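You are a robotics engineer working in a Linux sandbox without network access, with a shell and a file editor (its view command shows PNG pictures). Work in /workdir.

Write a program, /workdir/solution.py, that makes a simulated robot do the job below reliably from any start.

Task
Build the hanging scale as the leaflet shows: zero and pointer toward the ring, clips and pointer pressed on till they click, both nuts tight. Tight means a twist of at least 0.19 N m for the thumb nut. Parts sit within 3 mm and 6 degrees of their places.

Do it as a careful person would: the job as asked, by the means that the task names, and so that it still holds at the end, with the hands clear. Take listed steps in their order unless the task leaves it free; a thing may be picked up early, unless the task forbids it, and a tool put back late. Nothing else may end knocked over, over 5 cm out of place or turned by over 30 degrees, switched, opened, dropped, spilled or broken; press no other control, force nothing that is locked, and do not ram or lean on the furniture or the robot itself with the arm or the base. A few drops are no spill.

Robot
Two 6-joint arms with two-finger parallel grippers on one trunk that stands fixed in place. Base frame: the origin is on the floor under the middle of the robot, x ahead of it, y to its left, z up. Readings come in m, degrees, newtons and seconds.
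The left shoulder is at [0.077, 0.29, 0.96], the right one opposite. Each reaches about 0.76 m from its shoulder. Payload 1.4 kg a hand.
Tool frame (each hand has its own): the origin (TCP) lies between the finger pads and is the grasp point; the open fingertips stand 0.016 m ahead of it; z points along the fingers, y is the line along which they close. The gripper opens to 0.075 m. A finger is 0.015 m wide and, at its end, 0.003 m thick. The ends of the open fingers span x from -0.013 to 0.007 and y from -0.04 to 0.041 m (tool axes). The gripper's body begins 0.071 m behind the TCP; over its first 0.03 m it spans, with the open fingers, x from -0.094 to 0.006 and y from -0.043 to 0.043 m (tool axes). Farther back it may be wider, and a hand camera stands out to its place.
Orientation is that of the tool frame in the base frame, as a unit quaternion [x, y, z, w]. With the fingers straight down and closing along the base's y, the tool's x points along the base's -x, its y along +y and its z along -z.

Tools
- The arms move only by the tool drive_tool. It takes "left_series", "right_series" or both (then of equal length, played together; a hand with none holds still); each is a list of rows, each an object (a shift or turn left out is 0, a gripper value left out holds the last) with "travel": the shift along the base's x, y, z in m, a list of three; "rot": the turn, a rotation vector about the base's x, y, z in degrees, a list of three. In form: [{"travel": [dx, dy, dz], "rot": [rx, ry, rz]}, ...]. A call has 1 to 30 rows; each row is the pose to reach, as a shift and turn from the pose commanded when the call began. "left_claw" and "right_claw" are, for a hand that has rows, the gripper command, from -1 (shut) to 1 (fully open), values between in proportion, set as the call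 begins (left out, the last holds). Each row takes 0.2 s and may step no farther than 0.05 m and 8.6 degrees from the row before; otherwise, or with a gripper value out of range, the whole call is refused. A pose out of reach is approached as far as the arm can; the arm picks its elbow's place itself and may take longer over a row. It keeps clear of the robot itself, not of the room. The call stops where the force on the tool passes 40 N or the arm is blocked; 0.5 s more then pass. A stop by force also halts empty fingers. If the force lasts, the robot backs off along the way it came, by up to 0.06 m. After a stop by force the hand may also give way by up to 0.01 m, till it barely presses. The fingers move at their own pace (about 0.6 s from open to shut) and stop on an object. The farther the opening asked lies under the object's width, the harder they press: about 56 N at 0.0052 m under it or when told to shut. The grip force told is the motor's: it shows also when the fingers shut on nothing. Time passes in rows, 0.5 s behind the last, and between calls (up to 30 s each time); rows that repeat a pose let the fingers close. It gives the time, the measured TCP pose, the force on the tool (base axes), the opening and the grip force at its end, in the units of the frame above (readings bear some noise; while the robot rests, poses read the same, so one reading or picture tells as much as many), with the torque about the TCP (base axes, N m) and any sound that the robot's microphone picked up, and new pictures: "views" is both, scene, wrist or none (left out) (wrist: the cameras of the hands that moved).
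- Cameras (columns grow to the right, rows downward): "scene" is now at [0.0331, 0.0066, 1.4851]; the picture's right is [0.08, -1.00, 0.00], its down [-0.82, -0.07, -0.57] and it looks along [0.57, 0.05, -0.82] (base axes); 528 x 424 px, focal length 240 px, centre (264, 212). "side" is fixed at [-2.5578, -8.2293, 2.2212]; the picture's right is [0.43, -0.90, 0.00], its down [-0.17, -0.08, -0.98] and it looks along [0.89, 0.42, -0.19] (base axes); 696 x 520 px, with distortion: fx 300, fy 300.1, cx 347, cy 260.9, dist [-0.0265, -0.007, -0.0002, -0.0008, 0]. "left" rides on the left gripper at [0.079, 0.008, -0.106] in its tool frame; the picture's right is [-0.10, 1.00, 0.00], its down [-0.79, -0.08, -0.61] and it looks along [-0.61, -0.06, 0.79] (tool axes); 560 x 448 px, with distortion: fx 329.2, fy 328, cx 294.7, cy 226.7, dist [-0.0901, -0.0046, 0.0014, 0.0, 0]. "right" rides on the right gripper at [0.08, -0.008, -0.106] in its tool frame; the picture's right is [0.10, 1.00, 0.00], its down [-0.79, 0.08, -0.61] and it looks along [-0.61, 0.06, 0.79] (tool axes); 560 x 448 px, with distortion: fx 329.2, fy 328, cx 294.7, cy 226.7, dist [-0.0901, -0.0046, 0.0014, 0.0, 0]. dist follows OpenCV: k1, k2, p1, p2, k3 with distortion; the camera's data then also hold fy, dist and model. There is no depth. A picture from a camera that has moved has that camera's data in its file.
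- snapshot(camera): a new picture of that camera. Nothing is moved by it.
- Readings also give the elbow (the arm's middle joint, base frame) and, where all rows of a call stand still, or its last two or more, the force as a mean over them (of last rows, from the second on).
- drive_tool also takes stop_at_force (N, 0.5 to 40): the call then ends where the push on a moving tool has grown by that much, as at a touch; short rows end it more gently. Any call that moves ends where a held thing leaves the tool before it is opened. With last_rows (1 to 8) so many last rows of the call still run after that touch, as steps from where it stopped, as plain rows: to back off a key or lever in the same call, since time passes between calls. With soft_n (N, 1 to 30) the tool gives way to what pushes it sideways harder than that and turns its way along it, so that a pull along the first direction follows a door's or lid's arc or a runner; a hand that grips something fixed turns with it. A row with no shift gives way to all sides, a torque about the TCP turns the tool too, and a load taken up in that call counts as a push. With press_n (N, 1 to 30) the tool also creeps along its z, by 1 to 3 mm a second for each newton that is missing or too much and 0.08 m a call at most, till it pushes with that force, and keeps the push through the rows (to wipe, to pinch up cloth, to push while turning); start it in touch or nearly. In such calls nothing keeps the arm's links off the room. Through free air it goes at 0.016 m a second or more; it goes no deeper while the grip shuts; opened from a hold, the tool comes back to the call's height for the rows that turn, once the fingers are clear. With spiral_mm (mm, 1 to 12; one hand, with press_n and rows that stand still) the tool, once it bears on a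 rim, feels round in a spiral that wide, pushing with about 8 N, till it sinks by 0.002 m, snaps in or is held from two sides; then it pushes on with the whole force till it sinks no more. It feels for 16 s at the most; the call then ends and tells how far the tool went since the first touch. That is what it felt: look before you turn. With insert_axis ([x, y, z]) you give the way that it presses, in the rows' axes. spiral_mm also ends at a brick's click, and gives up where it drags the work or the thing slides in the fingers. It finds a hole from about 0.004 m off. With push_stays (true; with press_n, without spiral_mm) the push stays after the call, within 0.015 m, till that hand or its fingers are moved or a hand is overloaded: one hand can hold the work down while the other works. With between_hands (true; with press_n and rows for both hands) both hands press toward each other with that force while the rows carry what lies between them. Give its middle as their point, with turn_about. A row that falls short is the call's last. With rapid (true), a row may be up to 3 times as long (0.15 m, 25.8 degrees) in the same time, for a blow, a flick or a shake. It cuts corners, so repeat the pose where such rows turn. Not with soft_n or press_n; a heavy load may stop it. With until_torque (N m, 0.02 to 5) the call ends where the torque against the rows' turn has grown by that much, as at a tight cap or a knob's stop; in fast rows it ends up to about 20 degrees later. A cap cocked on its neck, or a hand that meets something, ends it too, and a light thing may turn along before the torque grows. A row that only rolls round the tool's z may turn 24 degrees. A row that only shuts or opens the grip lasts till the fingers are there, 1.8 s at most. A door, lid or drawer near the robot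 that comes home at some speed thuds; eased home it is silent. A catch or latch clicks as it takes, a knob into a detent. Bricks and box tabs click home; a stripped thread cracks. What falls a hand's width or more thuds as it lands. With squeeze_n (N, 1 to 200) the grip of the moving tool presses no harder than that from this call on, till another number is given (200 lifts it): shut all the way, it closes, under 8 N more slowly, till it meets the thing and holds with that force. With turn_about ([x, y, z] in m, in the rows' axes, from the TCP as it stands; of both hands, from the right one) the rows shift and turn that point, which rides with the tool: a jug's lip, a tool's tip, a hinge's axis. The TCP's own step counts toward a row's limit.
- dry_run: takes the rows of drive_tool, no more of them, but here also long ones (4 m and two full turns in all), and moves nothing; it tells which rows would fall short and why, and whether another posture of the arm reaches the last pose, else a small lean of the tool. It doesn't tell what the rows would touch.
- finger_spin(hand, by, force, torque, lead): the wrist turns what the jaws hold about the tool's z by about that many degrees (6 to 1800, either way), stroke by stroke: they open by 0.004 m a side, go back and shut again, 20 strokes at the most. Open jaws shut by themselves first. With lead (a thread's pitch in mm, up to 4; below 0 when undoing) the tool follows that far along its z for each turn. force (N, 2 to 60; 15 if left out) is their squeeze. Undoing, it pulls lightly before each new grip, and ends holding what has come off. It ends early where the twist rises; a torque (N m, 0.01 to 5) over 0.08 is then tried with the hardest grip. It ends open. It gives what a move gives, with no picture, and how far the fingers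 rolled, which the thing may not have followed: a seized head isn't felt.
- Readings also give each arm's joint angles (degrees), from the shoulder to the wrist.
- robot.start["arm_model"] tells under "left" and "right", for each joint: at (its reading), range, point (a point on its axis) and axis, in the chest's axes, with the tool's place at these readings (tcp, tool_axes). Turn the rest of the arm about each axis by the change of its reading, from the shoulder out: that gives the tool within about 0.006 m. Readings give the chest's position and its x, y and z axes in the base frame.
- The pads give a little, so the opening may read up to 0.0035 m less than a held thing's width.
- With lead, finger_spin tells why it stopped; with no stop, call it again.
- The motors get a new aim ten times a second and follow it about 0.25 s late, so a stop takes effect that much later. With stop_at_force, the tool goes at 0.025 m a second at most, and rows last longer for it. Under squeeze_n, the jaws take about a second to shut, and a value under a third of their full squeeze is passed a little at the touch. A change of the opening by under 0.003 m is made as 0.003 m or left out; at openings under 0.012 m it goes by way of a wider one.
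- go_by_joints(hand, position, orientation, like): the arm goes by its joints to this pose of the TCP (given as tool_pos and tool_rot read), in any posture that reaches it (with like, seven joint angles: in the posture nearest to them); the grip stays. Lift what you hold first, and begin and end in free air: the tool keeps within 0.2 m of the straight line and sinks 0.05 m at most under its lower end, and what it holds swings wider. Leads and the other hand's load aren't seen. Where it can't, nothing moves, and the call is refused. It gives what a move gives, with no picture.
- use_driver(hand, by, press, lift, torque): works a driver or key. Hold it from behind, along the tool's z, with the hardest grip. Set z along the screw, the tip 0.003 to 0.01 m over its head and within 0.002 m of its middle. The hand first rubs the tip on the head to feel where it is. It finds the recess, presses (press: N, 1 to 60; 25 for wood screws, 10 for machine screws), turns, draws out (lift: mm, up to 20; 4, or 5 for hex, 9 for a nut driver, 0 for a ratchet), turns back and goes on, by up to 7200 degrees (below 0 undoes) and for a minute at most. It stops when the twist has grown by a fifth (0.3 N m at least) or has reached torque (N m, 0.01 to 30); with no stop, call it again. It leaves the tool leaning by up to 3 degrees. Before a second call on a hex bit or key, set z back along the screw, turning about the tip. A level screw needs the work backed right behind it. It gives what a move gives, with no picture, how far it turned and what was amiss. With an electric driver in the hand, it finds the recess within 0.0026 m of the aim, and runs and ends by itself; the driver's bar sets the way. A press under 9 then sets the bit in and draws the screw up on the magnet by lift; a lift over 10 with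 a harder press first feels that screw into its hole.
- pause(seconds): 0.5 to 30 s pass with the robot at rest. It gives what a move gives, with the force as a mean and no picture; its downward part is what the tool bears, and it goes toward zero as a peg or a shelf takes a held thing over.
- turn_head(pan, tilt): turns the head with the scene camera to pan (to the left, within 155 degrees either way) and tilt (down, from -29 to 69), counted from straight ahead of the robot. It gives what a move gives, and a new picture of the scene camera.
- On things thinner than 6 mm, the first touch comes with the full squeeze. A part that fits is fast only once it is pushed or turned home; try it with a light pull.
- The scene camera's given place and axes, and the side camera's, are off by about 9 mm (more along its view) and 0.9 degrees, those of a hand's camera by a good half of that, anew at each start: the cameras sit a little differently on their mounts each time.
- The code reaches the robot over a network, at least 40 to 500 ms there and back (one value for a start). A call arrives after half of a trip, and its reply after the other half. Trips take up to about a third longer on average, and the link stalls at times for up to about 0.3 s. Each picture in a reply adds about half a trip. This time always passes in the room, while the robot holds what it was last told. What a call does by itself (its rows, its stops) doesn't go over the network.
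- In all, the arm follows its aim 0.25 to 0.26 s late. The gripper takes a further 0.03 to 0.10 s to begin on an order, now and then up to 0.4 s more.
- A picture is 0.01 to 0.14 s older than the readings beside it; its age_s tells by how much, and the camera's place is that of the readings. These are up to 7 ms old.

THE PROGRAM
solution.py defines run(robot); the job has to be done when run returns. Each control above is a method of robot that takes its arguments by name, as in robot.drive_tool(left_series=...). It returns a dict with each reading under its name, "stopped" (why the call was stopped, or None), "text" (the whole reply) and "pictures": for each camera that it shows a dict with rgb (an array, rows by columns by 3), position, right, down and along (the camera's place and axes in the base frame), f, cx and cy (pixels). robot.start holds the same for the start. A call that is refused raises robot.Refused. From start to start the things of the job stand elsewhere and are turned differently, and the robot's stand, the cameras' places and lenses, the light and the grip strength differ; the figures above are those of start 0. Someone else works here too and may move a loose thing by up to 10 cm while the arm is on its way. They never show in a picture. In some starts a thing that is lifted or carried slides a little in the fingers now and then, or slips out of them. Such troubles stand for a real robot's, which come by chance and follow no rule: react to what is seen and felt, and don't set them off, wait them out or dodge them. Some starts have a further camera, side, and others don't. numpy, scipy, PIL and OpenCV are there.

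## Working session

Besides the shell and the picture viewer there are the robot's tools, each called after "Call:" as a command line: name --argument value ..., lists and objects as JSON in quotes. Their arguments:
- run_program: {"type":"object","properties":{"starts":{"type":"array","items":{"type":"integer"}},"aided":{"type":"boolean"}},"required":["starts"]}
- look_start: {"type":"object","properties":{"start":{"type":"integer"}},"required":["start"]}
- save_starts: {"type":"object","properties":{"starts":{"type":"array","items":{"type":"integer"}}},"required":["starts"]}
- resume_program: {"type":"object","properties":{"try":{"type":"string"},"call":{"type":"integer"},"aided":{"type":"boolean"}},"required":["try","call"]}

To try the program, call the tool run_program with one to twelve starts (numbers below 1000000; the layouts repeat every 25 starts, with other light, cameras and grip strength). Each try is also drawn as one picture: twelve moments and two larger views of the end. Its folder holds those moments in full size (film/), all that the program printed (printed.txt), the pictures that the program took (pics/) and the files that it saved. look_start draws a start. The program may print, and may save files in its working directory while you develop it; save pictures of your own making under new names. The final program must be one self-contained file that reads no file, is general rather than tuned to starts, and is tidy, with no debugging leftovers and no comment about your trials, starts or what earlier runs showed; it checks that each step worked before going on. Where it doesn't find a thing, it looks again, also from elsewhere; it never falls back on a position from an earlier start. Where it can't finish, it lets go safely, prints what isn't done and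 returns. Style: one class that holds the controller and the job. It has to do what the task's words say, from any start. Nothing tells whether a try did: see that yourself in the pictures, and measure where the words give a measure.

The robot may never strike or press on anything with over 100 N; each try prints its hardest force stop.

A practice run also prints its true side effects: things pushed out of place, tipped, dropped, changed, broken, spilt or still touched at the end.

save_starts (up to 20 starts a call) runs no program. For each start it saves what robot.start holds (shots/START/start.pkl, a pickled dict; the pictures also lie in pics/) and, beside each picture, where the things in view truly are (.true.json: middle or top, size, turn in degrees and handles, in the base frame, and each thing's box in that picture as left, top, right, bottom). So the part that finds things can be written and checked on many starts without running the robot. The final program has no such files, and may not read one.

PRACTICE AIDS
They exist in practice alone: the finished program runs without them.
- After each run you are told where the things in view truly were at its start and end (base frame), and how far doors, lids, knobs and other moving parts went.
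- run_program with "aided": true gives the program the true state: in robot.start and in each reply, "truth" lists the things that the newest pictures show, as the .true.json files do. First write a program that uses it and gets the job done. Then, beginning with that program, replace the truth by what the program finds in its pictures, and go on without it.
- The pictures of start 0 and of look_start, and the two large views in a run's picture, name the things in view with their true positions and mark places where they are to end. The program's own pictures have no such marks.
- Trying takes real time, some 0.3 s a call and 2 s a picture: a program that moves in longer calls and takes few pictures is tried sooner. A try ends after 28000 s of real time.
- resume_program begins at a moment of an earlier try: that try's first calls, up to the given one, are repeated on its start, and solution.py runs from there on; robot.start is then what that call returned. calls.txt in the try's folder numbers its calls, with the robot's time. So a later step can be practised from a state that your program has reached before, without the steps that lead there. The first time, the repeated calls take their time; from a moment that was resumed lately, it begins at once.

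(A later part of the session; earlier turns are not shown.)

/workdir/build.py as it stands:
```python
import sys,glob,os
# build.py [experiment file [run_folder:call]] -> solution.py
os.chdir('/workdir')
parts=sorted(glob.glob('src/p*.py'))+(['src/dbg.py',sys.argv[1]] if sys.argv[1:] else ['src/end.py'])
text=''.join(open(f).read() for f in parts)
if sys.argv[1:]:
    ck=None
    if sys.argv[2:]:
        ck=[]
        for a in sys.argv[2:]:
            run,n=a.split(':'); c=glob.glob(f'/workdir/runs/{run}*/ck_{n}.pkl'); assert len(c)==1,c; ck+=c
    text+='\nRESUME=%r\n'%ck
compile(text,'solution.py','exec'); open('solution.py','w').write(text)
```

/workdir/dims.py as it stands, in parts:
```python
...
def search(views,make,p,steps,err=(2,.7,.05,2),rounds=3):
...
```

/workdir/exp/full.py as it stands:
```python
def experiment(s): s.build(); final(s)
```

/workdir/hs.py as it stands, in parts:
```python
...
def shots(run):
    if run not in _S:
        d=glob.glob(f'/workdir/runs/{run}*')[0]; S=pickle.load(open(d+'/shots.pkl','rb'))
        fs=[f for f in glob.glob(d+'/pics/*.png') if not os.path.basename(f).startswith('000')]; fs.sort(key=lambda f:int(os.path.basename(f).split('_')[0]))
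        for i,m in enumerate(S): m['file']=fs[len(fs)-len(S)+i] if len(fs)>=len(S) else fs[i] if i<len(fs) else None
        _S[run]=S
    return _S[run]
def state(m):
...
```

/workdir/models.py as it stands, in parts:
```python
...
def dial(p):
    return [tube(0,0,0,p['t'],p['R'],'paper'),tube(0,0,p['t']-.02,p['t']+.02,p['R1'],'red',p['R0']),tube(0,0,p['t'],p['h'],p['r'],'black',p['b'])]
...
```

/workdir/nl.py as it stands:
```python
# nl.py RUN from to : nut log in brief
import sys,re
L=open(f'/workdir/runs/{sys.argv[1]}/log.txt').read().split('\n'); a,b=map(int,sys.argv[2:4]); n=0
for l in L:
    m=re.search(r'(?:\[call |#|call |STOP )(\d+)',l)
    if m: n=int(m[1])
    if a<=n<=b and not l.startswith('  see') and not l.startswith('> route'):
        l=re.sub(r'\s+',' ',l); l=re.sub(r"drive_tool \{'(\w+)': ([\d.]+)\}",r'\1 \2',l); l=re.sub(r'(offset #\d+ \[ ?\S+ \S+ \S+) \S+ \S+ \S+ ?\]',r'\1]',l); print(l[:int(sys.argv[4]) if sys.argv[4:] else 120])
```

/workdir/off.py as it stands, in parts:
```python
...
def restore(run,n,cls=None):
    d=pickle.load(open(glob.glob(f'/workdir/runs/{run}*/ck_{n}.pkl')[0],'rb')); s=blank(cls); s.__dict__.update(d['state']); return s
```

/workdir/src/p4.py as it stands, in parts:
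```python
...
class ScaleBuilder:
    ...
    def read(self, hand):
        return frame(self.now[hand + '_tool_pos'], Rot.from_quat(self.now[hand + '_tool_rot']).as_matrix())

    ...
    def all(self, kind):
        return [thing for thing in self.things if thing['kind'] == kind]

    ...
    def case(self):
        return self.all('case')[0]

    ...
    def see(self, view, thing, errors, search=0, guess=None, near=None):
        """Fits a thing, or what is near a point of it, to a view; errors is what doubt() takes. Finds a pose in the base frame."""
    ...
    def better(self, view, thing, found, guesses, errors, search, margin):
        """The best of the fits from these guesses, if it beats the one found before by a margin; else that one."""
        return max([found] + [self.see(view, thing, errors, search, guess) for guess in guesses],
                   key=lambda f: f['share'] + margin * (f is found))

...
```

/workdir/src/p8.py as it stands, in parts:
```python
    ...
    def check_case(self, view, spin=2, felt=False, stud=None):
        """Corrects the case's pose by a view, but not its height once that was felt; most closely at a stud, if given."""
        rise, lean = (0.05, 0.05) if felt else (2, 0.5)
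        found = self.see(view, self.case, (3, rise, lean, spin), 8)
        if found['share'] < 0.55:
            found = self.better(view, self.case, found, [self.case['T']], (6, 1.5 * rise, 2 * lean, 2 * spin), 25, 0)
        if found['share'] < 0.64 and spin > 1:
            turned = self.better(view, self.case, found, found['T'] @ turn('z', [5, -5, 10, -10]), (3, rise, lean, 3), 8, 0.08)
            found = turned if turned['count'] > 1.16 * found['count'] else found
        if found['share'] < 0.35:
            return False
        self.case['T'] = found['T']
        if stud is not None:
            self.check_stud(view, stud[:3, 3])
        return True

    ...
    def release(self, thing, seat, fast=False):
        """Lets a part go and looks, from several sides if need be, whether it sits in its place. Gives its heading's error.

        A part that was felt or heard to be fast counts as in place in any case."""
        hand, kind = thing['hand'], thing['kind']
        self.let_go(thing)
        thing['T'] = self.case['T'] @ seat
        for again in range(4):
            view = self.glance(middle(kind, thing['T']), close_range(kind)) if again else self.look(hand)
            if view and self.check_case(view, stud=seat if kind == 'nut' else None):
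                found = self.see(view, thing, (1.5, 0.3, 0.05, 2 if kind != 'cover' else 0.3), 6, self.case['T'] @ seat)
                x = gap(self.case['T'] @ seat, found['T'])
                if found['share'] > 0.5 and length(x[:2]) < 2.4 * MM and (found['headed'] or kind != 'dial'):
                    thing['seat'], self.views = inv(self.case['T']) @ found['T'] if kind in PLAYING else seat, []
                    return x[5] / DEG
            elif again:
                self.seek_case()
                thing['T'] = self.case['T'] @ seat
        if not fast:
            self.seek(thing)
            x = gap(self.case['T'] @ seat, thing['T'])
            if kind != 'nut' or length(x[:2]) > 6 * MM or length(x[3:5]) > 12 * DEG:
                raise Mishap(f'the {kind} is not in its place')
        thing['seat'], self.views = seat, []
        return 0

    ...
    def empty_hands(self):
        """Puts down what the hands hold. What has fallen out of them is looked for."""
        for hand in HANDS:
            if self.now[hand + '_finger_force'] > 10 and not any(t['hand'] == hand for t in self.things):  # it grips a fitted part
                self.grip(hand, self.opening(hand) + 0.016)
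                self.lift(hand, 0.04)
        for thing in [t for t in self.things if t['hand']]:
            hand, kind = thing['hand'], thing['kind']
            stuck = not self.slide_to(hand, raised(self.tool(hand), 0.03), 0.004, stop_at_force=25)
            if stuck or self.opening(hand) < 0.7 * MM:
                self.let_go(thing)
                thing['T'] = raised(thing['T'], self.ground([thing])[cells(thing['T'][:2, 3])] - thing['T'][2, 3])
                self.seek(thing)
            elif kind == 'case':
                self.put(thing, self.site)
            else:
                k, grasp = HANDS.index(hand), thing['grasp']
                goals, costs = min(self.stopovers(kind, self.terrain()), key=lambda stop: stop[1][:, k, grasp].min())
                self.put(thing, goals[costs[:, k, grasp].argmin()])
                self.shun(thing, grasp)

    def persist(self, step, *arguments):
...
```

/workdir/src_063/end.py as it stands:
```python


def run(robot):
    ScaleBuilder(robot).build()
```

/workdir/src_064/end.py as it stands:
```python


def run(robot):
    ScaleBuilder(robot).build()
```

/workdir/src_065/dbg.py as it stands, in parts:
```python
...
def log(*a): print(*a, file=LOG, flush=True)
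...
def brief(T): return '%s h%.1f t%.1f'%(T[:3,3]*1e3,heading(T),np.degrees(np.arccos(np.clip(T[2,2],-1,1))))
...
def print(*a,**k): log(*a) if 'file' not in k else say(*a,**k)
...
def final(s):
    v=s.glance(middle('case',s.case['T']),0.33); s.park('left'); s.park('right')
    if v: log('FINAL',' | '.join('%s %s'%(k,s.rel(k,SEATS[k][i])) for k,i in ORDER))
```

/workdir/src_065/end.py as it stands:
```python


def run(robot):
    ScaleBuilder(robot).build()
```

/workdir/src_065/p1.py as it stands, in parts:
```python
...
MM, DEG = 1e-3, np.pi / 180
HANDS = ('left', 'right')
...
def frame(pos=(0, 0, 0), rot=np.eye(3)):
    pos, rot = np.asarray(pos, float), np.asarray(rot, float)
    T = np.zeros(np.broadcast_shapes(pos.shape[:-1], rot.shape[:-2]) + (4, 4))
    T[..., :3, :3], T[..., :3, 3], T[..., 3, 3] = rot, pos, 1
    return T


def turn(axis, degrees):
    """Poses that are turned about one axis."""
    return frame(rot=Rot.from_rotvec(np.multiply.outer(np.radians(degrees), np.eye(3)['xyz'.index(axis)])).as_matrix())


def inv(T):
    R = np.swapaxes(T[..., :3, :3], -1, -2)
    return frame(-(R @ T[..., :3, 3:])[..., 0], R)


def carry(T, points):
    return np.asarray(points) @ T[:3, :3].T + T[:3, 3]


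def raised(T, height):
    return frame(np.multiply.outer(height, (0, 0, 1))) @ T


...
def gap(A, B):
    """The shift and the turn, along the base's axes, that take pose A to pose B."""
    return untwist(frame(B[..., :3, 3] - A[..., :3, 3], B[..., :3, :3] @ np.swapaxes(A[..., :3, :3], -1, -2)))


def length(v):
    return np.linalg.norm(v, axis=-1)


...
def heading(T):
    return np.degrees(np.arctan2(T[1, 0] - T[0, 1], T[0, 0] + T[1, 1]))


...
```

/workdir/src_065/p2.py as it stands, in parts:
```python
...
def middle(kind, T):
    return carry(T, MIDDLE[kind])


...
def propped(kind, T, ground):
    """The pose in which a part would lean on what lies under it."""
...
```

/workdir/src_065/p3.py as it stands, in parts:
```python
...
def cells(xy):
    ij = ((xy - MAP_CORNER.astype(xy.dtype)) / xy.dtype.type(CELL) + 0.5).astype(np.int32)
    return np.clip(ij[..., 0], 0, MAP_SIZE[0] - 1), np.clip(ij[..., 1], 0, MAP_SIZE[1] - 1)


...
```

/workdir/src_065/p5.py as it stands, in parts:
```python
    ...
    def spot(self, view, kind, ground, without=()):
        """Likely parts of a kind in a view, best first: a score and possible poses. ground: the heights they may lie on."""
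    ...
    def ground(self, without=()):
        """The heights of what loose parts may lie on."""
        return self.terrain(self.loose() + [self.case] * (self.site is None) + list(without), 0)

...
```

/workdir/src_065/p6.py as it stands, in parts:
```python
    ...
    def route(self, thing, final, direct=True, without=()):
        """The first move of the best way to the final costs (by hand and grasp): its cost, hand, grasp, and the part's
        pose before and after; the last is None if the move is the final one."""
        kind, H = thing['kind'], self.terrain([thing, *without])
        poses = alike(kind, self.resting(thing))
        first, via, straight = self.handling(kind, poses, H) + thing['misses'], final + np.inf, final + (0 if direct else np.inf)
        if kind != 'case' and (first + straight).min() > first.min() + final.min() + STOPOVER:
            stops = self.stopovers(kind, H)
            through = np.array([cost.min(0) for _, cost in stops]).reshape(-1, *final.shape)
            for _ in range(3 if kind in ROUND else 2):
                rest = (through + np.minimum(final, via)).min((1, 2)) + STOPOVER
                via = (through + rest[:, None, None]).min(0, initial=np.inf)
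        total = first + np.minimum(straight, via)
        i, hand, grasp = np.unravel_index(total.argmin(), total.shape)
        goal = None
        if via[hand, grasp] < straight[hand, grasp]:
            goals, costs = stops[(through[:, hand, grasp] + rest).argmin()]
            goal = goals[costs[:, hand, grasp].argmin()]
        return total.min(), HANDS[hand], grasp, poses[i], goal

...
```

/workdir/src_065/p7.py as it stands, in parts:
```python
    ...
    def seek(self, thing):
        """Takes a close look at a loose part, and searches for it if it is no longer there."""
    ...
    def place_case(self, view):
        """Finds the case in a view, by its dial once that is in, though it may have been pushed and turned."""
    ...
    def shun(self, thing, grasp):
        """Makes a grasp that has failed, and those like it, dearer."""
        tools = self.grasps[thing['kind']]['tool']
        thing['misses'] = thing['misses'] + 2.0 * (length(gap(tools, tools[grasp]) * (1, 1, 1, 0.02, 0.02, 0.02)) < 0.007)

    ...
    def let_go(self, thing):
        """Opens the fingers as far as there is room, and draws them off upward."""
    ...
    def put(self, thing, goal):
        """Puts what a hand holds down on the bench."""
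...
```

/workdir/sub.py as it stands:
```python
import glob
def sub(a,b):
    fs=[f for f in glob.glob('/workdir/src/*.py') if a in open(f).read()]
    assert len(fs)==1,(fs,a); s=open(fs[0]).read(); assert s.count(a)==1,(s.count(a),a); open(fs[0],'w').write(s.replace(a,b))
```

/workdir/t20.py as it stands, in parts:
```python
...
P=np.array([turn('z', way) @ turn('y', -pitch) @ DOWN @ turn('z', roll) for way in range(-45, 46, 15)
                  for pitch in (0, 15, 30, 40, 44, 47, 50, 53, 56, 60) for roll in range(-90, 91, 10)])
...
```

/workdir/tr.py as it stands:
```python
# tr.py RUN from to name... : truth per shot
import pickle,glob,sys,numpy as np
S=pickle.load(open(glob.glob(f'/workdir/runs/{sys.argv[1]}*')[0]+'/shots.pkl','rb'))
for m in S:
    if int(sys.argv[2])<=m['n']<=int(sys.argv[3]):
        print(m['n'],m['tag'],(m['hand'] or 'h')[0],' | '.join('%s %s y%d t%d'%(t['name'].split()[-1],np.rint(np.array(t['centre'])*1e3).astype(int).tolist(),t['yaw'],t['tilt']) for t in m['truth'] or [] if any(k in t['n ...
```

View /workdir/v/a.png

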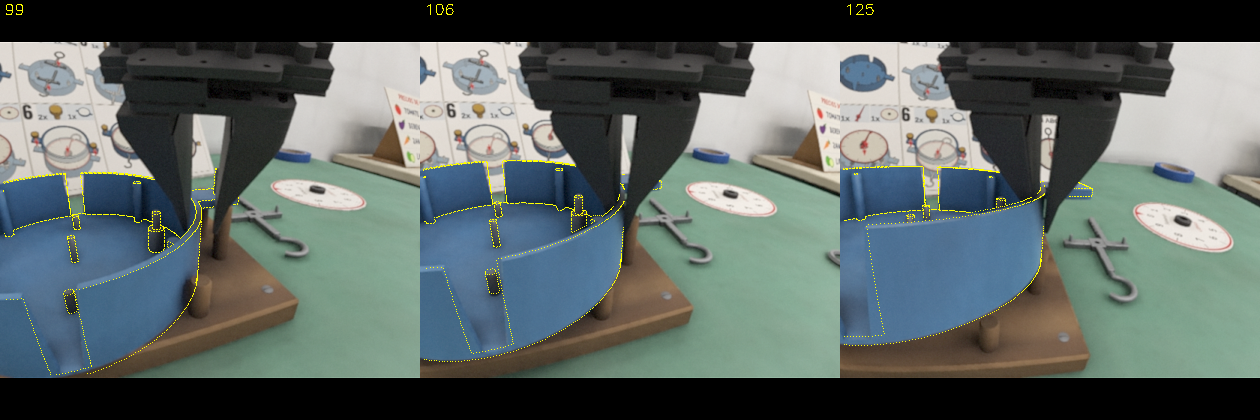

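```bash
cd /workdir; export OMP_NUM_THREADS=1 OPENBLAS_NUM_THREADS=1; python build.py exp/full.py; cat > t27.py <<'EOF'
exec(open('/workdir/hs.py').read())
import time
r=restore('065_start165',int(re.search(r'CHECKPOINT survey (\d+)',open('runs/065_start165/log.txt').read())[1])) if 're' in dir() else None
EOF
grep -n "def restore" -A12 off.py; grep -n "def blank" -A8 off.py; grep CHECKPOINT runs/065_start165/log.txt
```

```text
86:def restore(run,n,cls=None):
87-    d=pickle.load(open(glob.glob(f'/workdir/runs/{run}*/ck_{n}.pkl')[0],'rb')); s=blank(cls); s.__dict__.update(d['state']); return s
9:def blank(cls=None):
10-    s=object.__new__(cls or ScaleBuilder)
11-    if not _G: _G.update({k:make_grasps(k) for k in PINCHES})
12-    s.grasps=_G; s.seats={}; s.kept=[]; s.views=[]; s.edge=np.float32(CHART[[0,0,-1,-1],[0,-1,-1,0]]); s.tall=np.zeros(MAP_SIZE,bool); s.top,s.unseen=np.ones((2,*CHART.shape[:2]),bool); s.counts={m:np.zeros(CHART.shape[:2]) for m in('bench','wood','paper')}; return s
13-def survey(run,views=True):
14-    d=pickle.load(open(f'/workdir/runs/{run}/survey.pkl','rb')); s=blank(); s.__dict__.update(d['state'])
15-    if 'given_root' not in d['state']:
16-        s.given_root=dict(s.root)
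17-        if s.sightings: s.calibrate(); s.calibrate()
CHECKPOINT survey 65 t=192
```

```bash
cd /workdir; export OMP_NUM_THREADS=1 OPENBLAS_NUM_THREADS=1; cat > t27.py <<'EOF'
exec(open('/workdir/hs.py').read())
import time
r=restore('065_start165',65,Off)
for m in [m for m in shots('065_start165') if m['n']>=132 or m['n']==113]:
    s,v=state(m); s.edge,s.top,s.tall,s.bench,s.root,s.site=r.edge,r.top,r.tall,r.bench,r.root,np.eye(4); case=s.case; T0=case['T']; tr=[t for t in m['truth'] if t['name']=='scale case'][0]
    g=s.ground([case]); sp=s.spot(v,'case',g,[case]); t0=time.time()
    print(m['n'],'was',(middle('case',T0)*1e3).round(),round(heading(T0)),[(round(a,2),(middle('case',P[0])*1e3).round().tolist(),round(heading(P[0]))) for a,P in sp],end=' ')
    if sp:
        T=max(sp[0][1][0]@turn('z',[0,180]),key=lambda T:T[:3,0]@T0[:3,0]); P=propped('case',T,g)
        print('propped',(middle('case',P)*1e3).round(),round(np.degrees(np.arccos(P[2,2]))),[round(s.see(v,case,(12,12,8,8),40,P@turn('z',a))['share'],2) for a in (0,7,-7)],end=' ')
    print(s.place_case(v),(middle('case',case['T'])*1e3).round(),'%.1fs'%(time.time()-t0))
EOF
python t27.py
```

```text
113 was [624. -53. 791.] -89 [(0.55, [613.0, -39.0, 791.0], 158)]
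propped [617. -43. 817.] 18 [np.float64(0.37), np.float64(0.22), np.float64(0.23)]
True [615. -56. 806.] 1.2s
132 was [619. -99. 791.] -84 [(0.63, [614.0, -66.0, 791.0], 98)]
propped [614. -62. 819.] 12 [np.float64(0.25), np.float64(0.78), np.float64(0.19)]
False [619. -99. 791.] 1.2s
134 was [619. -99. 791.] -84 [(0.6, [620.0, -93.0, 791.0], 22)]
propped [620. -88. 817.] 18 [np.float64(0.23), np.float64(0.22), np.float64(0.23)]
False [619. -99. 791.] 1.0s
136 was [619. -99. 791.] -84 [(0.55, [624.0, -18.0, 791.0], 15)]
propped [624. -23. 815.] 17 [np.float64(0.17), np.float64(0.21), np.float64(0.11)]
False [619. -99. 791.] 1.0s
138 was [619. -99. 791.] -84 [(0.58, [622.0, -59.0, 791.0], 38)]
propped [622. -56. 805.] 10 [np.float64(0.43), np.float64(0.38), np.float64(0.44)]
False [619. -99. 791.] 1.0s
140 was [619. -99. 791.] -84 []
False [619. -99. 791.] 0.6s
142 was [619. -99. 791.] -84 [(0.46, [624.0, -116.0, 791.0], 172)]
propped [ 624. -110.  823.] 22 [np.float64(0.23), np.float64(0.2), np.float64(0.14)]
False [619. -99. 791.] 1.3s
144 was [619. -99. 791.] -84 [(0.69, [610.0, -62.0, 791.0], 98)]
propped [614. -59. 817.] 18 [np.float64(0.22), np.float64(0.18), np.float64(0.18)]
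False [619. -99. 791.] 1.2s
147 was [619. -99. 791.] -84 [(0.52, [640.0, -102.0, 791.0], 15)]
propped [640. -97. 819.] 19 [np.float64(0.21), np.float64(0.17), np.float64(0.18)]
False [619. -99. 791.] 1.2s
```

```bash
cd /workdir; export OMP_NUM_THREADS=1 OPENBLAS_NUM_THREADS=1; cat > e.py <<'EOF'
from sub import sub
sub('''        kind, seat = ('dial', dial['seat']) if dial else ('case', np.eye(4))
        own = [t for t in self.things if t is case or t['seat'] is not None]
        for _, poses in self.spot(view, kind, self.ground([case]) + seat[2, 3], own)[:1]:
            guesses.append(max(poses[0] @ inv(seat) @ turn('z', [0, 180]), key=lambda T: T[:3, 0] @ case['T'][:3, 0]))
        fits = [self.see(view, case, (12, 12, 6, 8), 40, T @ turn('z', spin)) for T in guesses for spin in (0, 7, -7)]
        found = max(fits, key=lambda found: found['share'])
''','''        kind, seat = ('dial', dial['seat']) if dial else ('case', np.eye(4))
        own, ground = [t for t in self.things if t is case or t['seat'] is not None], self.ground([case])
        for _, poses in self.spot(view, kind, ground + seat[2, 3], own)[:1]:
            guesses.append(max(poses[0] @ inv(seat) @ turn('z', [0, 180]), key=lambda T: T[:3, 0] @ case['T'][:3, 0]))
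        found = self.better(view, case, dict(share=-1), [T @ turn('z', spin) for T in guesses for spin in (0, 7, -7)], (12, 12, 6, 8), 40, 0)
        if found['share'] < 0.5 and not dial:  # it may have fallen, and lean on something
            places = [frame(T[:3, 3] + (x, y, 0)) for T in guesses for x, y in product((0, 0.025, -0.025), repeat=2)]
            leaning = [propped('case', T @ turn('z', heading(case['T'])), ground) for T in places]
            found = self.better(view, case, found, leaning, (12, 12, 8, 8), 40, 0)
            for spins in ([0, 7, -7, 15, -15, 25, -25], [0, 7, -7]):
                found = self.better(view, case, found, found['T'] @ turn('z', spins), (12, 12, 8, 8), 40, 0)
''')
sub('''                thing['T'] = raised(thing['T'], self.ground([thing])[cells(thing['T'][:2, 3])] - thing['T'][2, 3])
                self.seek(thing)
            elif kind == 'case':
                self.put(thing, self.site)
            else:
                k, grasp = HANDS.index(hand), thing['grasp']
''','''                thing['T'] = raised(thing['T'], self.ground([thing])[cells(thing['T'][:2, 3])] - thing['T'][2, 3])
                self.seek(thing)
            elif kind == 'case':
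                self.put(thing, self.site)
            else:
                k, grasp = HANDS.index(hand), thing['grasp']
''')
EOF
python e.py; python build.py exp/full.py; sed -i '/if sp:/,+2d' t27.py; python t27.py
```

```text
113 was [624. -53. 791.] -89 [(0.55, [613.0, -39.0, 791.0], 158)]
True [615. -56. 806.] 0.9s
132 was [619. -99. 791.] -84 [(0.63, [614.0, -66.0, 791.0], 98)]
True [601. -77. 815.] 4.0s
134 was [619. -99. 791.] -84 [(0.6, [620.0, -93.0, 791.0], 22)]
True [601. -78. 815.] 3.7s
136 was [619. -99. 791.] -84 [(0.55, [624.0, -18.0, 791.0], 15)]
True [595. -80. 812.] 3.2s
138 was [619. -99. 791.] -84 [(0.58, [622.0, -59.0, 791.0], 38)]
True [600. -76. 811.] 3.3s
140 was [619. -99. 791.] -84 []
True [601. -80. 814.] 2.4s
142 was [619. -99. 791.] -84 [(0.46, [624.0, -116.0, 791.0], 172)]
True [601. -80. 813.] 3.4s
144 was [619. -99. 791.] -84 [(0.69, [610.0, -62.0, 791.0], 98)]
True [601. -79. 813.] 3.3s
147 was [619. -99. 791.] -84 [(0.52, [640.0, -102.0, 791.0], 15)]
True [600. -79. 813.] 3.7s
```

```bash
cd /workdir; python nl.py 065_start166 205 330 150 | grep -v "^ grip\|^ lower" | head -75
```

```text
> seek hanger [call 208]
add hanger [ 493.9 -335.3 750.9] h-17.3 t2.4 #210
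< take False
<route 7.4 right 44 tilt 6 from [ 482.2 -372.2 741.8] h-17.3 t2.4 to None cpu 0.0
> take hanger [call 210]
> seek hanger [call 221]
add hanger [ 493.9 -334.9 750.7] h-17.4 t2.5 #223
< take False
<route 9.4 right 44 tilt 6 from [ 482.1 -371.7 741.7] h-17.4 t2.5 to None cpu 0.6
> take hanger [call 223]
> seek hanger [call 234]
add hanger [ 494.2 -334.2 750.9] h-17.6 t2.8 #236
< take False
<route 9.5 right 74 tilt 21 from [ 482.2 -370.9 741.9] h-17.6 t2.8 to None cpu 0.7
> take hanger [call 236]
< take True
> insert hanger [call 246]
 offset #248 [ 1.4 -2.4 70.7] true [ 0.7 -2.4 70. 1. 1. ]
 offset #252 [-0.7 -1. 65.1] true [ 1.2 -1.6 65. 1. 1. ]
 offset #254 [ 0.4 -0.3 68.9] true [ 1.7 -0.7 70. 1. 0. ]
 offset #256 [ 0.5 0.1 68.4] true [ 0.9 -0.2 69. 1. 0. ]
 offset #259 [-2.2 -0.3 18.4] true [-2.6 -1. 17. 0. 1. ]
 offset #263 [ 0.5 1.1 19.8] true [ 0.5 1.2 19. 1. 1. ]
 offset #267 [-2.3 0.1 17.8] true [-2.2 0.4 17. 1. 1. ]
 offset #271 [-1.7 0.1 19.8] true [-1.4 -0.1 19. 1. 1. ]
 offset #275 [-0.1 0.1 19.4] true [ 0. 0.3 18. 1. 1. ]
 call 279 press_n 4 r [380.3 66.5 775.3] F [1.5 1.7 6.8] w 9.0 52.0 
 offset #280 [ 1.8 -1.5 14.] true [ 1.4 -2.1 13. 0. 1. ]
Trying again: the case has moved.
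> empty_hands [call 284]
 call 285 stop_at_force 25 r [377. 67. 808.3] F [ 1.3 -1. -2.7] w 9.0 51.9 
> put hanger [call 285]
> seek_case [call 293]
> draw_back [call 296]
> fit_part hanger 0 [call 296]
<route 10.4 right 116 tilt 23 from [ 474.5 -316.3 740.9] h0.0 t0.5 to [ 474.2 -314.7 740.3] h0.0 t0.0 cpu 0.7
<route 10.4 right 116 tilt 23 from [ 474.5 -316.3 740.9] h0.0 t0.5 to [ 474.2 -314.7 740.3] h0.0 t0.0 cpu 0.6
> take hanger [call 296]
< take True
> put hanger [call 307]
<route 10.4 right 116 tilt 22 from [ 473.9 -316. 741.9] h0.2 t0.4 to [ 474.2 -314.7 740.3] h0.0 t0.0 cpu 0.6
> take hanger [call 315]
< take True
> put hanger [call 326]
```

```bash
cd /workdir; export OMP_NUM_THREADS=1 OPENBLAS_NUM_THREADS=1; awk '/\[call 197\]|\[call 19[0-9]\]/{f=1} /call 246/{f=0} f' runs/065_start166/log.txt | cut -c1-130 | head -42; grep "see #28[0-4]" runs/065_start166/log.txt | cut -c1-100; python tr.py 065_start166 275 296 case hanger;  python ov.py 065_start166 3 420 280 284 221
```

```text
> draw_back [call 198]
> fit_part hanger 0 [call 198]
> route hanger [call 198]
<route 5.4 right 44 tilt 7 from [ 481.7 -372.8  741.9] h-17.0 t0.4 to None cpu 0.0
> route hanger [call 198]
<route 5.4 right 44 tilt 7 from [ 481.7 -372.8  741.9] h-17.0 t0.4 to None cpu 0.0
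> take hanger [call 198]
  see #200 r hanger 0.78 333 [-0.3  0.4 -0.7 -0.5  0.3  0.1]
  see #202 r hanger 0.75 336 [ 0.1  1.2 -0.6 -0.3 -0.1  0.1]
  lower left -1.5 Fz 7.6
  grip w 16.8
  grip w 20.7
> seek hanger [call 208]
add hanger [ 493.9 -335.3  750.9] h-17.3 t2.4 #210
< take False
> route hanger [call 210]
<route 7.4 right 44 tilt 6 from [ 482.2 -372.2  741.8] h-17.3 t2.4 to None cpu 0.0
> take hanger [call 210]
  see #212 r hanger 0.78 342 [-0.5  0.1 -1.  -2.2  0.1  0.3]
  see #215 r hanger 0.76 345 [ 0.1  1.3  0.2 -0.5 -0.4  0.2]
  lower left -1.4 Fz 2.7
  grip w 17.2
  grip w 21.1
> seek hanger [call 221]
add hanger [ 493.9 -334.9  750.7] h-17.4 t2.5 #223
< take False
> route hanger [call 223]
<route 9.4 right 44 tilt 6 from [ 482.1 -371.7  741.7] h-17.4 t2.5 to None cpu 0.6
> take hanger [call 223]
  see #225 r hanger 0.79 345 [-0.2 -0.1 -0.8 -2.1 -0.4  0.3]
  see #227 r hanger 0.77 355 [-0.1  1.5 -0.1 -0.5 -0.3  0.2]
  lower left -1.1 Fz 2.5
  grip w 17.2
  grip w 21.1
> seek hanger [call 234]
add hanger [ 494.2 -334.2  750.9] h-17.6 t2.8 #236
< take False
> route hanger [call 236]
<route 9.5 right 74 tilt 21 from [ 482.2 -370.9  741.9] h-17.6 t2.8 to None cpu 0.7
> take hanger [call 236]
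  see #238 r hanger 0.78 398 [ 0.8 -0.1 -0.7 -2.6 -1.   0.4]
  see #241 r hanger 0.75 411 [-0.5  1.3 -0.6 -0.5 -0.1  0.2]
  see #280 r hanger 0.64 312 [ 0.3  0.  -0.2  0.   0.   0. ]
  see #280 r case 0.66 757 [-1.3  1.  -0.3 -0.2  0.  -0. ]
  see #284 r hanger 0.62 302 [-0.7  0.3  0.4  0.   0.   0.1]
  see #284 r case 0.33 427 [ 1.8  1.4  0.   0.  -0.   0.1]
  see #284 r case 0.32 404 [ 0.3  1.9  0.1 -0.1 -0.3  0.5]
  see #284 r case 0.26 377 [ 2.1  4.5  0.1  0.  -0.1  5. ]
  see #284 r case 0.28 396 [ 2.2  4.5  0.1 -0.  -0.2 -3.4]
  see #284 r case 0.22 268 [ 1.   4.1  0.   0.1  0.  10.5]
  see #284 r case 0.22 330 [ 1.9  4.4  0.1 -0.  -0.2 -9.2]
275 insert r hanger [341, 91, 770] y31 t1 | case [388, 11, 773] y30 t0
280 insert r hanger [344, 90, 765] y30 t1 | case [388, 11, 773] y30 t0
284 insert r hanger [341, 89, 767] y30 t1 | case [388, 11, 773] y30 t0
287 put r hanger [475, -274, 769] y0 t0 | case [388, 11, 773] y30 t0
293 put r hanger [475, -271, 748] y1 t0 | case [388, 11, 773] y30 t0
296 seek_case l hanger [475, -271, 748] y1 t0 | case [388, 11, 773] y30 t0
```

View /workdir/v/a.png

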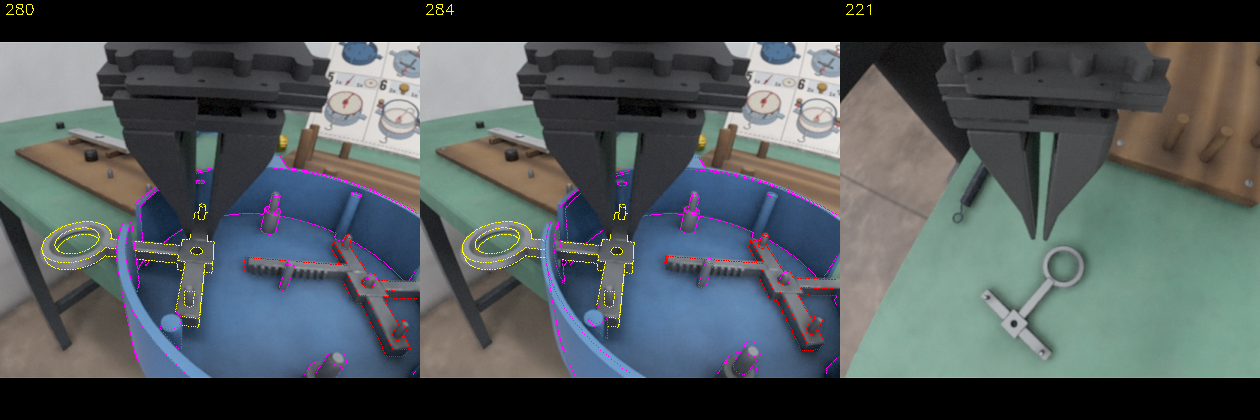

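```bash
cd /workdir; cat > e.py <<'EOF'
from sub import sub
sub('''        if found['share'] < 0.35:
            return False
        self.case['T'] = found['T']
''','''        if found['share'] < 0.4 and felt and spin > 1:
            return self.check_case(view, spin, False, stud)
        if found['share'] < 0.35:
            return False
        self.case['T'] = found['T']
''')
sub("through = np.array([cost.min(0) for _, cost in stops]).reshape(-1, *final.shape)","through = np.array([cost.min(0) for _, cost in stops]).reshape(-1, *final.shape) + thing['misses'] / 2")
sub('''        self.let_go(thing)
        if length(gap(thing['T'], goal)[3:]) < 90 * DEG:
''','''        self.let_go(thing)
        thing['misses'] = thing['misses'] / 2
        if length(gap(thing['T'], goal)[3:]) < 90 * DEG:
''')
sub('''                self.seek(thing)
            elif kind == 'case':
                self.put(thing, self.site)
''','''                self.seek(thing)
            elif kind == 'case':
                self.put(thing, self.site)
''')
sub('''                self.put(thing, goals[costs[:, k, grasp].argmin()])
                self.shun(thing, grasp)
''','''                self.put(thing, goals[costs[:, k, grasp].argmin()])
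            self.shun(thing, thing['grasp'])
''')
EOF
python e.py; python nl.py 065_start184 120 440 150 | grep -v "^ grip\|^ lower" | head -90
```

```text
< take True
> put case [call 131]
CHECKPOINT put 157 t=389
> draw_back [call 157]
> fit_part hook bar 0 [call 157]
<route 17.1 right 189 tilt 38 from [ 690.4 -202.7 741.2] h-92.1 t0.3 to [ 438.2 -264.6 741. ] h0.0 t0.0 cpu 0.7
<route 17.1 right 189 tilt 38 from [ 690.4 -202.7 741.2] h-92.1 t0.3 to [ 438.2 -264.6 741. ] h0.0 t0.0 cpu 0.7
<route 15.2 right 189 tilt 38 from [ 690.4 -202.7 741.2] h-92.1 t0.3 to [ 396.7 -146.1 741. ] h30.0 t0.0 cpu 0.8
> take hook bar [call 157]
< take True
> put hook bar [call 166]
<route 10.3 right 108 tilt 15 from [ 438.8 -264.9 741.3] h-0.1 t0.5 to None cpu 0.8
> take hook bar [call 177]
< take True
> insert hook bar [call 189]
 offset #191 [-3. 2.1 58.3] true [-3.9 1.9 58.5 -1. 2. ]
 offset #193 [ 5.4 -2.2 68.4] true [ 3.2 -1.4 69.5 0. 2. ]
 offset #195 [ 2.4 -2.6 68.] true [ 0.4 -2.1 68.5 0. 2. ]
 offset #198 [ 0.2 -0.4 17.1] true [ 0.1 -0.7 17.5 0. 2. ]
 offset #202 [ 0.1 0.1 19.4] true [-0.4 -1.6 19.5 0. 2. ]
 offset #206 [ 2.1 -2.3 21.3] true [ 1.6 -4. 22.5 0. 3. ]
 offset #210 [ 0.5 1.7 15.6] true [-0.2 0.7 16.5 0. 3. ]
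 offset #214 [-0. 3.5 15.3] true [-0.5 2. 15.5 0. 2. ]
 call 218 press_n 4 r [400. 109.1 768.4] F [-6. -7.8 7.2] w 6.1 50.3 
 offset #219 [-0.1 -0.2 0.7] true [ 0.4 -2.1 1.5 0. 3. ]
< insert None
RELEASE hook bar #222 est [-0.3 -1.3 -0. ] true [ 0.4 -2.1 1.5 0. 3. ]
< fit_part None
CHECKPOINT insert ('hook bar', 0) 222 t=471
> draw_back [call 222]
> fit_part hanger 0 [call 222]
<route 5.3 right 44 tilt 5 from [ 514.7 -415.9 742.8] h-17.6 t3.0 to None cpu 0.0
<route 5.3 right 44 tilt 5 from [ 514.7 -415.9 742.8] h-17.6 t3.0 to None cpu 0.0
> take hanger [call 222]
> seek hanger [call 234]
add hanger [ 526.9 -377.7 751.2] h-17.1 t3.0 #236
< take False
<route 7.3 right 44 tilt 6 from [ 515.3 -414.5 742.8] h-17.1 t3.0 to None cpu 0.0
> take hanger [call 236]
> seek hanger [call 247]
add hanger [ 526.4 -379.1 750.9] h-16.6 t2.9 #249
< take False
<route 9.3 right 44 tilt 6 from [ 515.1 -416. 742.6] h-16.6 t2.9 to None cpu 0.7
> take hanger [call 249]
> seek hanger [call 261]
add hanger [ 527.2 -377.8 750.9] h-16.8 t2.9 #263
< take False
<route 9.5 right 74 tilt 21 from [ 515.8 -414.7 742.5] h-16.8 t2.9 to None cpu 0.6
> take hanger [call 263]
< take True
> insert hanger [call 275]
 offset #278 [-1.9 -1.6 74.1] true [-1.1 0.1 69. 0. 3. ]
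 offset #280 [ 2. -3.3 67.1] true [ 2.3 -2. 63. 0. 3. ]
 offset #284 [ 5.3 -4.7 69.3] true [ 5.4 -2.7 65. 0. 3. ]
 offset #287 [ 4.3 -1. 66.4] true [ 3.9 0.6 62. 0. 3. ]
 offset #290 [ 4.3 -1.6 67.8] true [ 4.8 0. 64. 0. 3. ]
 offset #293 [ 0.2 -1.7 17.7] true [ 0.8 -1.4 14. -1. 3. ]
 offset #297 [-0.5 3.2 18.] true [ 1.2 3. 14. -1. 3. ]
 offset #300 [ 0.3 -1.2 20.8] true [ 2.1 -1.1 16. -1. 3. ]
 offset #304 [ 1.6 -0.6 18.5] true [ 2.7 -0.3 14. -1. 3. ]
 offset #308 [ 1.6 -0.5 18.5] true [ 2.7 -0.3 14. -1. 3. ]
 call 311 press_n 4 r [334.1 77.4 780.1] F [0.8 0.3 8.2] w 9.0 49.8 
 offset #312 [ 1.4 0.2 14.3] true [ 1.8 0.3 10. -1. 3. ]
 offset #316 [-1.4 -1.5 18.7] true [ 2. -0.6 14. 0. 3. ]
 offset #320 [-4. -1.4 17.9] true [ 2. -0.3 12. -2. 3. ]
 offset #324 [-0.2 -1.7 17.1] true [ 2.8 -1.3 13. -1. 3. ]
 offset #328 [-0.4 0.9 15.8] true [ 2. 1. 11. 0. 2.]
 offset #332 [ 0.8 -1.5 18.1] true [ 3.3 -0.9 14. 0. 3. ]
 call 335 press_n 4 r [329.3 83.5 780.4] F [ 1.8 -0.9 7. ] w 9.0 49.9 
 offset #336 [ 3.9 -0.1 13.2] true [ 3.3 -0.9 10. 0. 3. ]
 STOP 337 drive_tool stopped in row 5 (right hand): it sank and bears again, or is held from two sides; the commanded pose is now the measured one
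 call 337 drive_tool {'press_n': 7, 'spiral_mm': 3} r [330.3 81.5 763.4] F [-0.8 0. 3.6] w 9.0 50.2 the right tool went since the first touch: [-0.000
Trying again: the case has moved.
> empty_hands [call 338]
 call 339 stop_at_force 25 r [329.6 80.6 789. ] F [ 0.4 -0.4 -3.6] w 9.0 50.4 
> put hanger [call 339]
> seek_case [call 347]
> draw_back [call 350]
> fit_part hanger 0 [call 350]
<route 9.9 right 116 tilt 23 from [ 474.8 -267.6 741.3] h-0.4 t0.4 to [ 474.2 -266.7 741. ] h0.0 t0.0 cpu 0.7
<route 9.9 right 116 tilt 23 from [ 474.8 -267.6 741.3] h-0.4 t0.4 to [ 474.2 -266.7 741. ] h0.0 t0.0 cpu 0.7
> take hanger [call 350]
< take True
> put hanger [call 361]
<route 9.9 right 116 tilt 22 from [ 474.1 -266.4 741.8] h0.4 t0.8 to [ 474.2 -266.7 741. ] h0.0 t0.0 cpu 0.7
> take hanger [call 369]
< take True
> put hanger [call 379]
<route 9.9 right 116 tilt 22 from [ 474.3 -266.5 741.8] h0.3 t0.7 to [ 474.2 -266.7 741. ] h0.0 t0.0 cpu 0.7
> take hanger [call 387]
```

```bash
cd /workdir; export OMP_NUM_THREADS=1 OPENBLAS_NUM_THREADS=1; grep "add board\|add pinion\|<spot" runs/065_start184/log.txt;  python tr.py 065_start184 128 160 case; awk '/see #1[345][0-9] . case/' runs/065_start184/log.txt | cut -c1-90 | head -14; python - <<'EOF'
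exec(open('/workdir/off.py').read())
for n in (157,):
    s=restore('065_start184',n); print([(t['kind'],brief(t['T'])) for t in s.things if t['kind'] in('board','case','cradle')],s.bench)
EOF
python ov.py 065_start184 3 420 142 147 154
```

```text
add board [440.2 311.5 749.1] h89.3 t0.8 #51
add pinion [470.6 197.3 778.9] h0.0 t0.0 #54
<spot [390.3  84.3 740.8] h120.0 t0.0
add pinion [470.7 197.2 778. ] h0.0 t0.4 #116
131 take l case [565, 8, 816] y-90 t3
134 put l case [407, 75, 814] y123 t0
143 put l case [388, 87, 777] y122 t3
145 put l case [388, 87, 777] y122 t3
148 put l case [388, 87, 777] y122 t3
150 put l case [388, 87, 777] y122 t3
153 put r case [388, 87, 777] y122 t3
155 put r case [388, 87, 777] y122 t3
157 put r case [388, 87, 777] y122 t3
159 take r case [388, 87, 777] y122 t3
  see #131 l case 0.59 423 [-0.2  0.4  0.3 -0.  -0.   0.6]
  see #131 l case 0.53 401 [-0.7  0.6  1.  -0.  -0.   0.4]
  see #134 l case 0.27 200 [ 0.8 -0.2 -0.4  0.  -0.   0.1]
  see #134 l case 0.56 409 [ 1.6  0.2 -2.9 -0.  -0.   1.1]
  see #143 l case 0.68 626 [-0.6  1.9  3.8  2.   0.1  1.2]
  see #145 l case 0.77 662 [0.6 3.4 1.2 0.9 0.3 0.1]
  see #148 l case 0.72 644 [-1.9 -1.9  3.7  2.5 -0.  -0. ]
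  see #150 l case 0.7 486 [-0.7  0.8  0.5  2.7 -0.  -0.3]
  see #153 r case 0.76 677 [2.8 1.8 5.3 2.9 0.3 0.1]
  see #155 r case 0.76 770 [ 0.1  3.7  6.2  2.9 -0.  -0.2]
  see #157 r case 0.62 534 [ 1.4  0.4  4.1  2.9  0.  -0.3]
[('case', '[389.8  87.5 741. ] h121.4 t0.0'), ('cradle', '[577.9  -0.2 740.8] h-90.0 t0.0'), ('board', '[440.1 311.4 740.8] h-90.7 t0.0')] 0.7409883184123932
```

View /workdir/v/a.png

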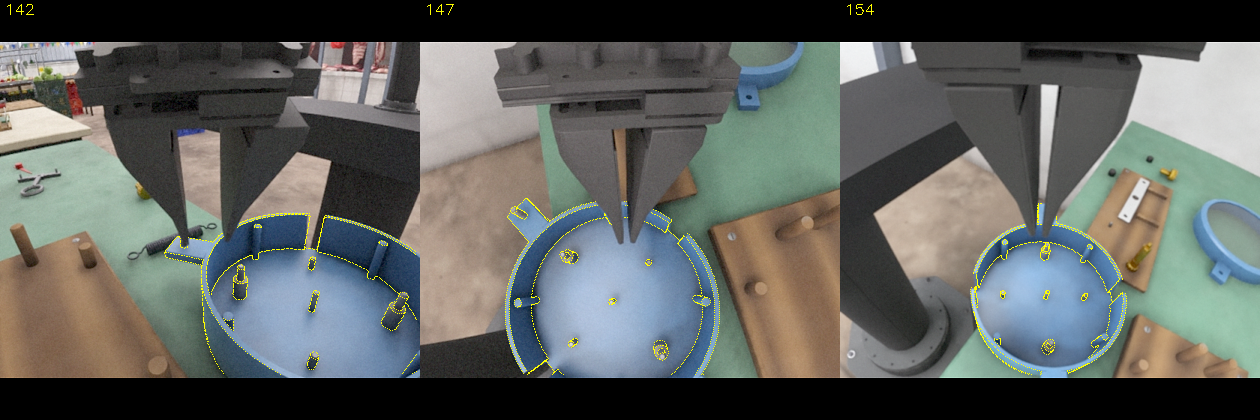

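```bash
cd /workdir; export OMP_NUM_THREADS=1 OPENBLAS_NUM_THREADS=1; python - <<'EOF'
exec(open('/workdir/off.py').read())
import re
out=[]; tl=[]
for d in sorted(glob.glob('runs/06[345]*')):
    L=open(d+'/log.txt').read(); n=int(re.search(r'CHECKPOINT survey (\d+)',L)[1]); s=restore(d[5:],n)
    B=s.all('board')[0]['T']; out.append('%s %s h%.0f'%(d[-3:],(carry(inv(B),s.all('pinion')[0]['T'][:3,3])*1e3).round().astype(int)[:2],heading(B)))
    m=re.search(r'> put case.*?CHECKPOINT',L,re.S)
    if m:
        F=[np.hypot(*map(float,x[2].split()[3:5])) for x in re.findall(r'see #(\d+) \w case (0\.[6-9]\d*) \d+ \[(.*?)\]',m[0])][-6:]
        tl.append('%s %.1f/%.1f'%(d[-3:],np.median(F),max(F)))
print(' | '.join(out)); print(' | '.join(tl))
EOF
python ov.py 065_start184 2 600 51:- 54:-
```

```text
137 [92 28] h-91 | 138 [105  28] h-90 | 139 [105  30] h-90 | 140 [107  28] h-90 | 141 [107  28] h-91 | 143 [109  25] h-90 | 145 [79 28] h-90 | 146 [104  27] h-90 | 148 [109  23] h-90 | 149 [104  27] h-91 | 150 [89 27] h-90 | 151 [108  28] h-90 | 152 [108  29] h-90 | 153 [105  25] h-90 | 154 [105  28] h-90 | 156 [74 26] h-90 | 157 [89 26] h-90 | 158 [107  28] h-90 | 159 [88 28] h-90 | 160 [100  26] h-90 | 161 [105  27] h-90 | 167 [107  28] h-91 | 169 [106  27] h-90 | 172 [107  29] h-90 | 162 [80 27] h-91 | 163 [106  30] h-90 | 164 [108  29] h-91 | 165 [107  28] h-90 | 166 [96 27] h-91 | 168 [109  26] h-90 | 170 [109  31] h-90 | 171 [105  27] h-90 | 173 [108  26] h-90 | 177 [106  27] h-90 | 181 [104  21] h-90 | 184 [114  32] h-91
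137 0.9/1.1 | 138 0.4/0.9 | 139 0.4/0.8 | 140 0.6/0.8 | 141 0.2/0.7 | 143 0.6/1.0 | 145 0.6/1.0 | 146 0.4/0.8 | 148 0.3/0.9 | 149 0.5/0.8 | 150 0.4/0.6 | 151 0.4/0.9 | 152 0.4/0.7 | 153 0.5/0.9 | 154 0.6/0.9 | 156 0.5/0.8 | 157 0.4/0.8 | 158 0.5/0.9 | 159 0.6/0.7 | 160 0.4/0.7 | 161 0.5/1.0 | 167 0.4/0.8 | 169 0.5/0.7 | 172 0.3/0.6 | 162 0.5/1.0 | 163 0.4/0.6 | 164 0.4/0.7 | 166 0.5/0.7 | 168 0.4/0.8 | 170 0.4/0.6 | 171 0.5/0.7 | 173 0.5/0.6 | 177 0.3/0.7 | 181 0.5/0.7 | 184 2.8/2.9
```

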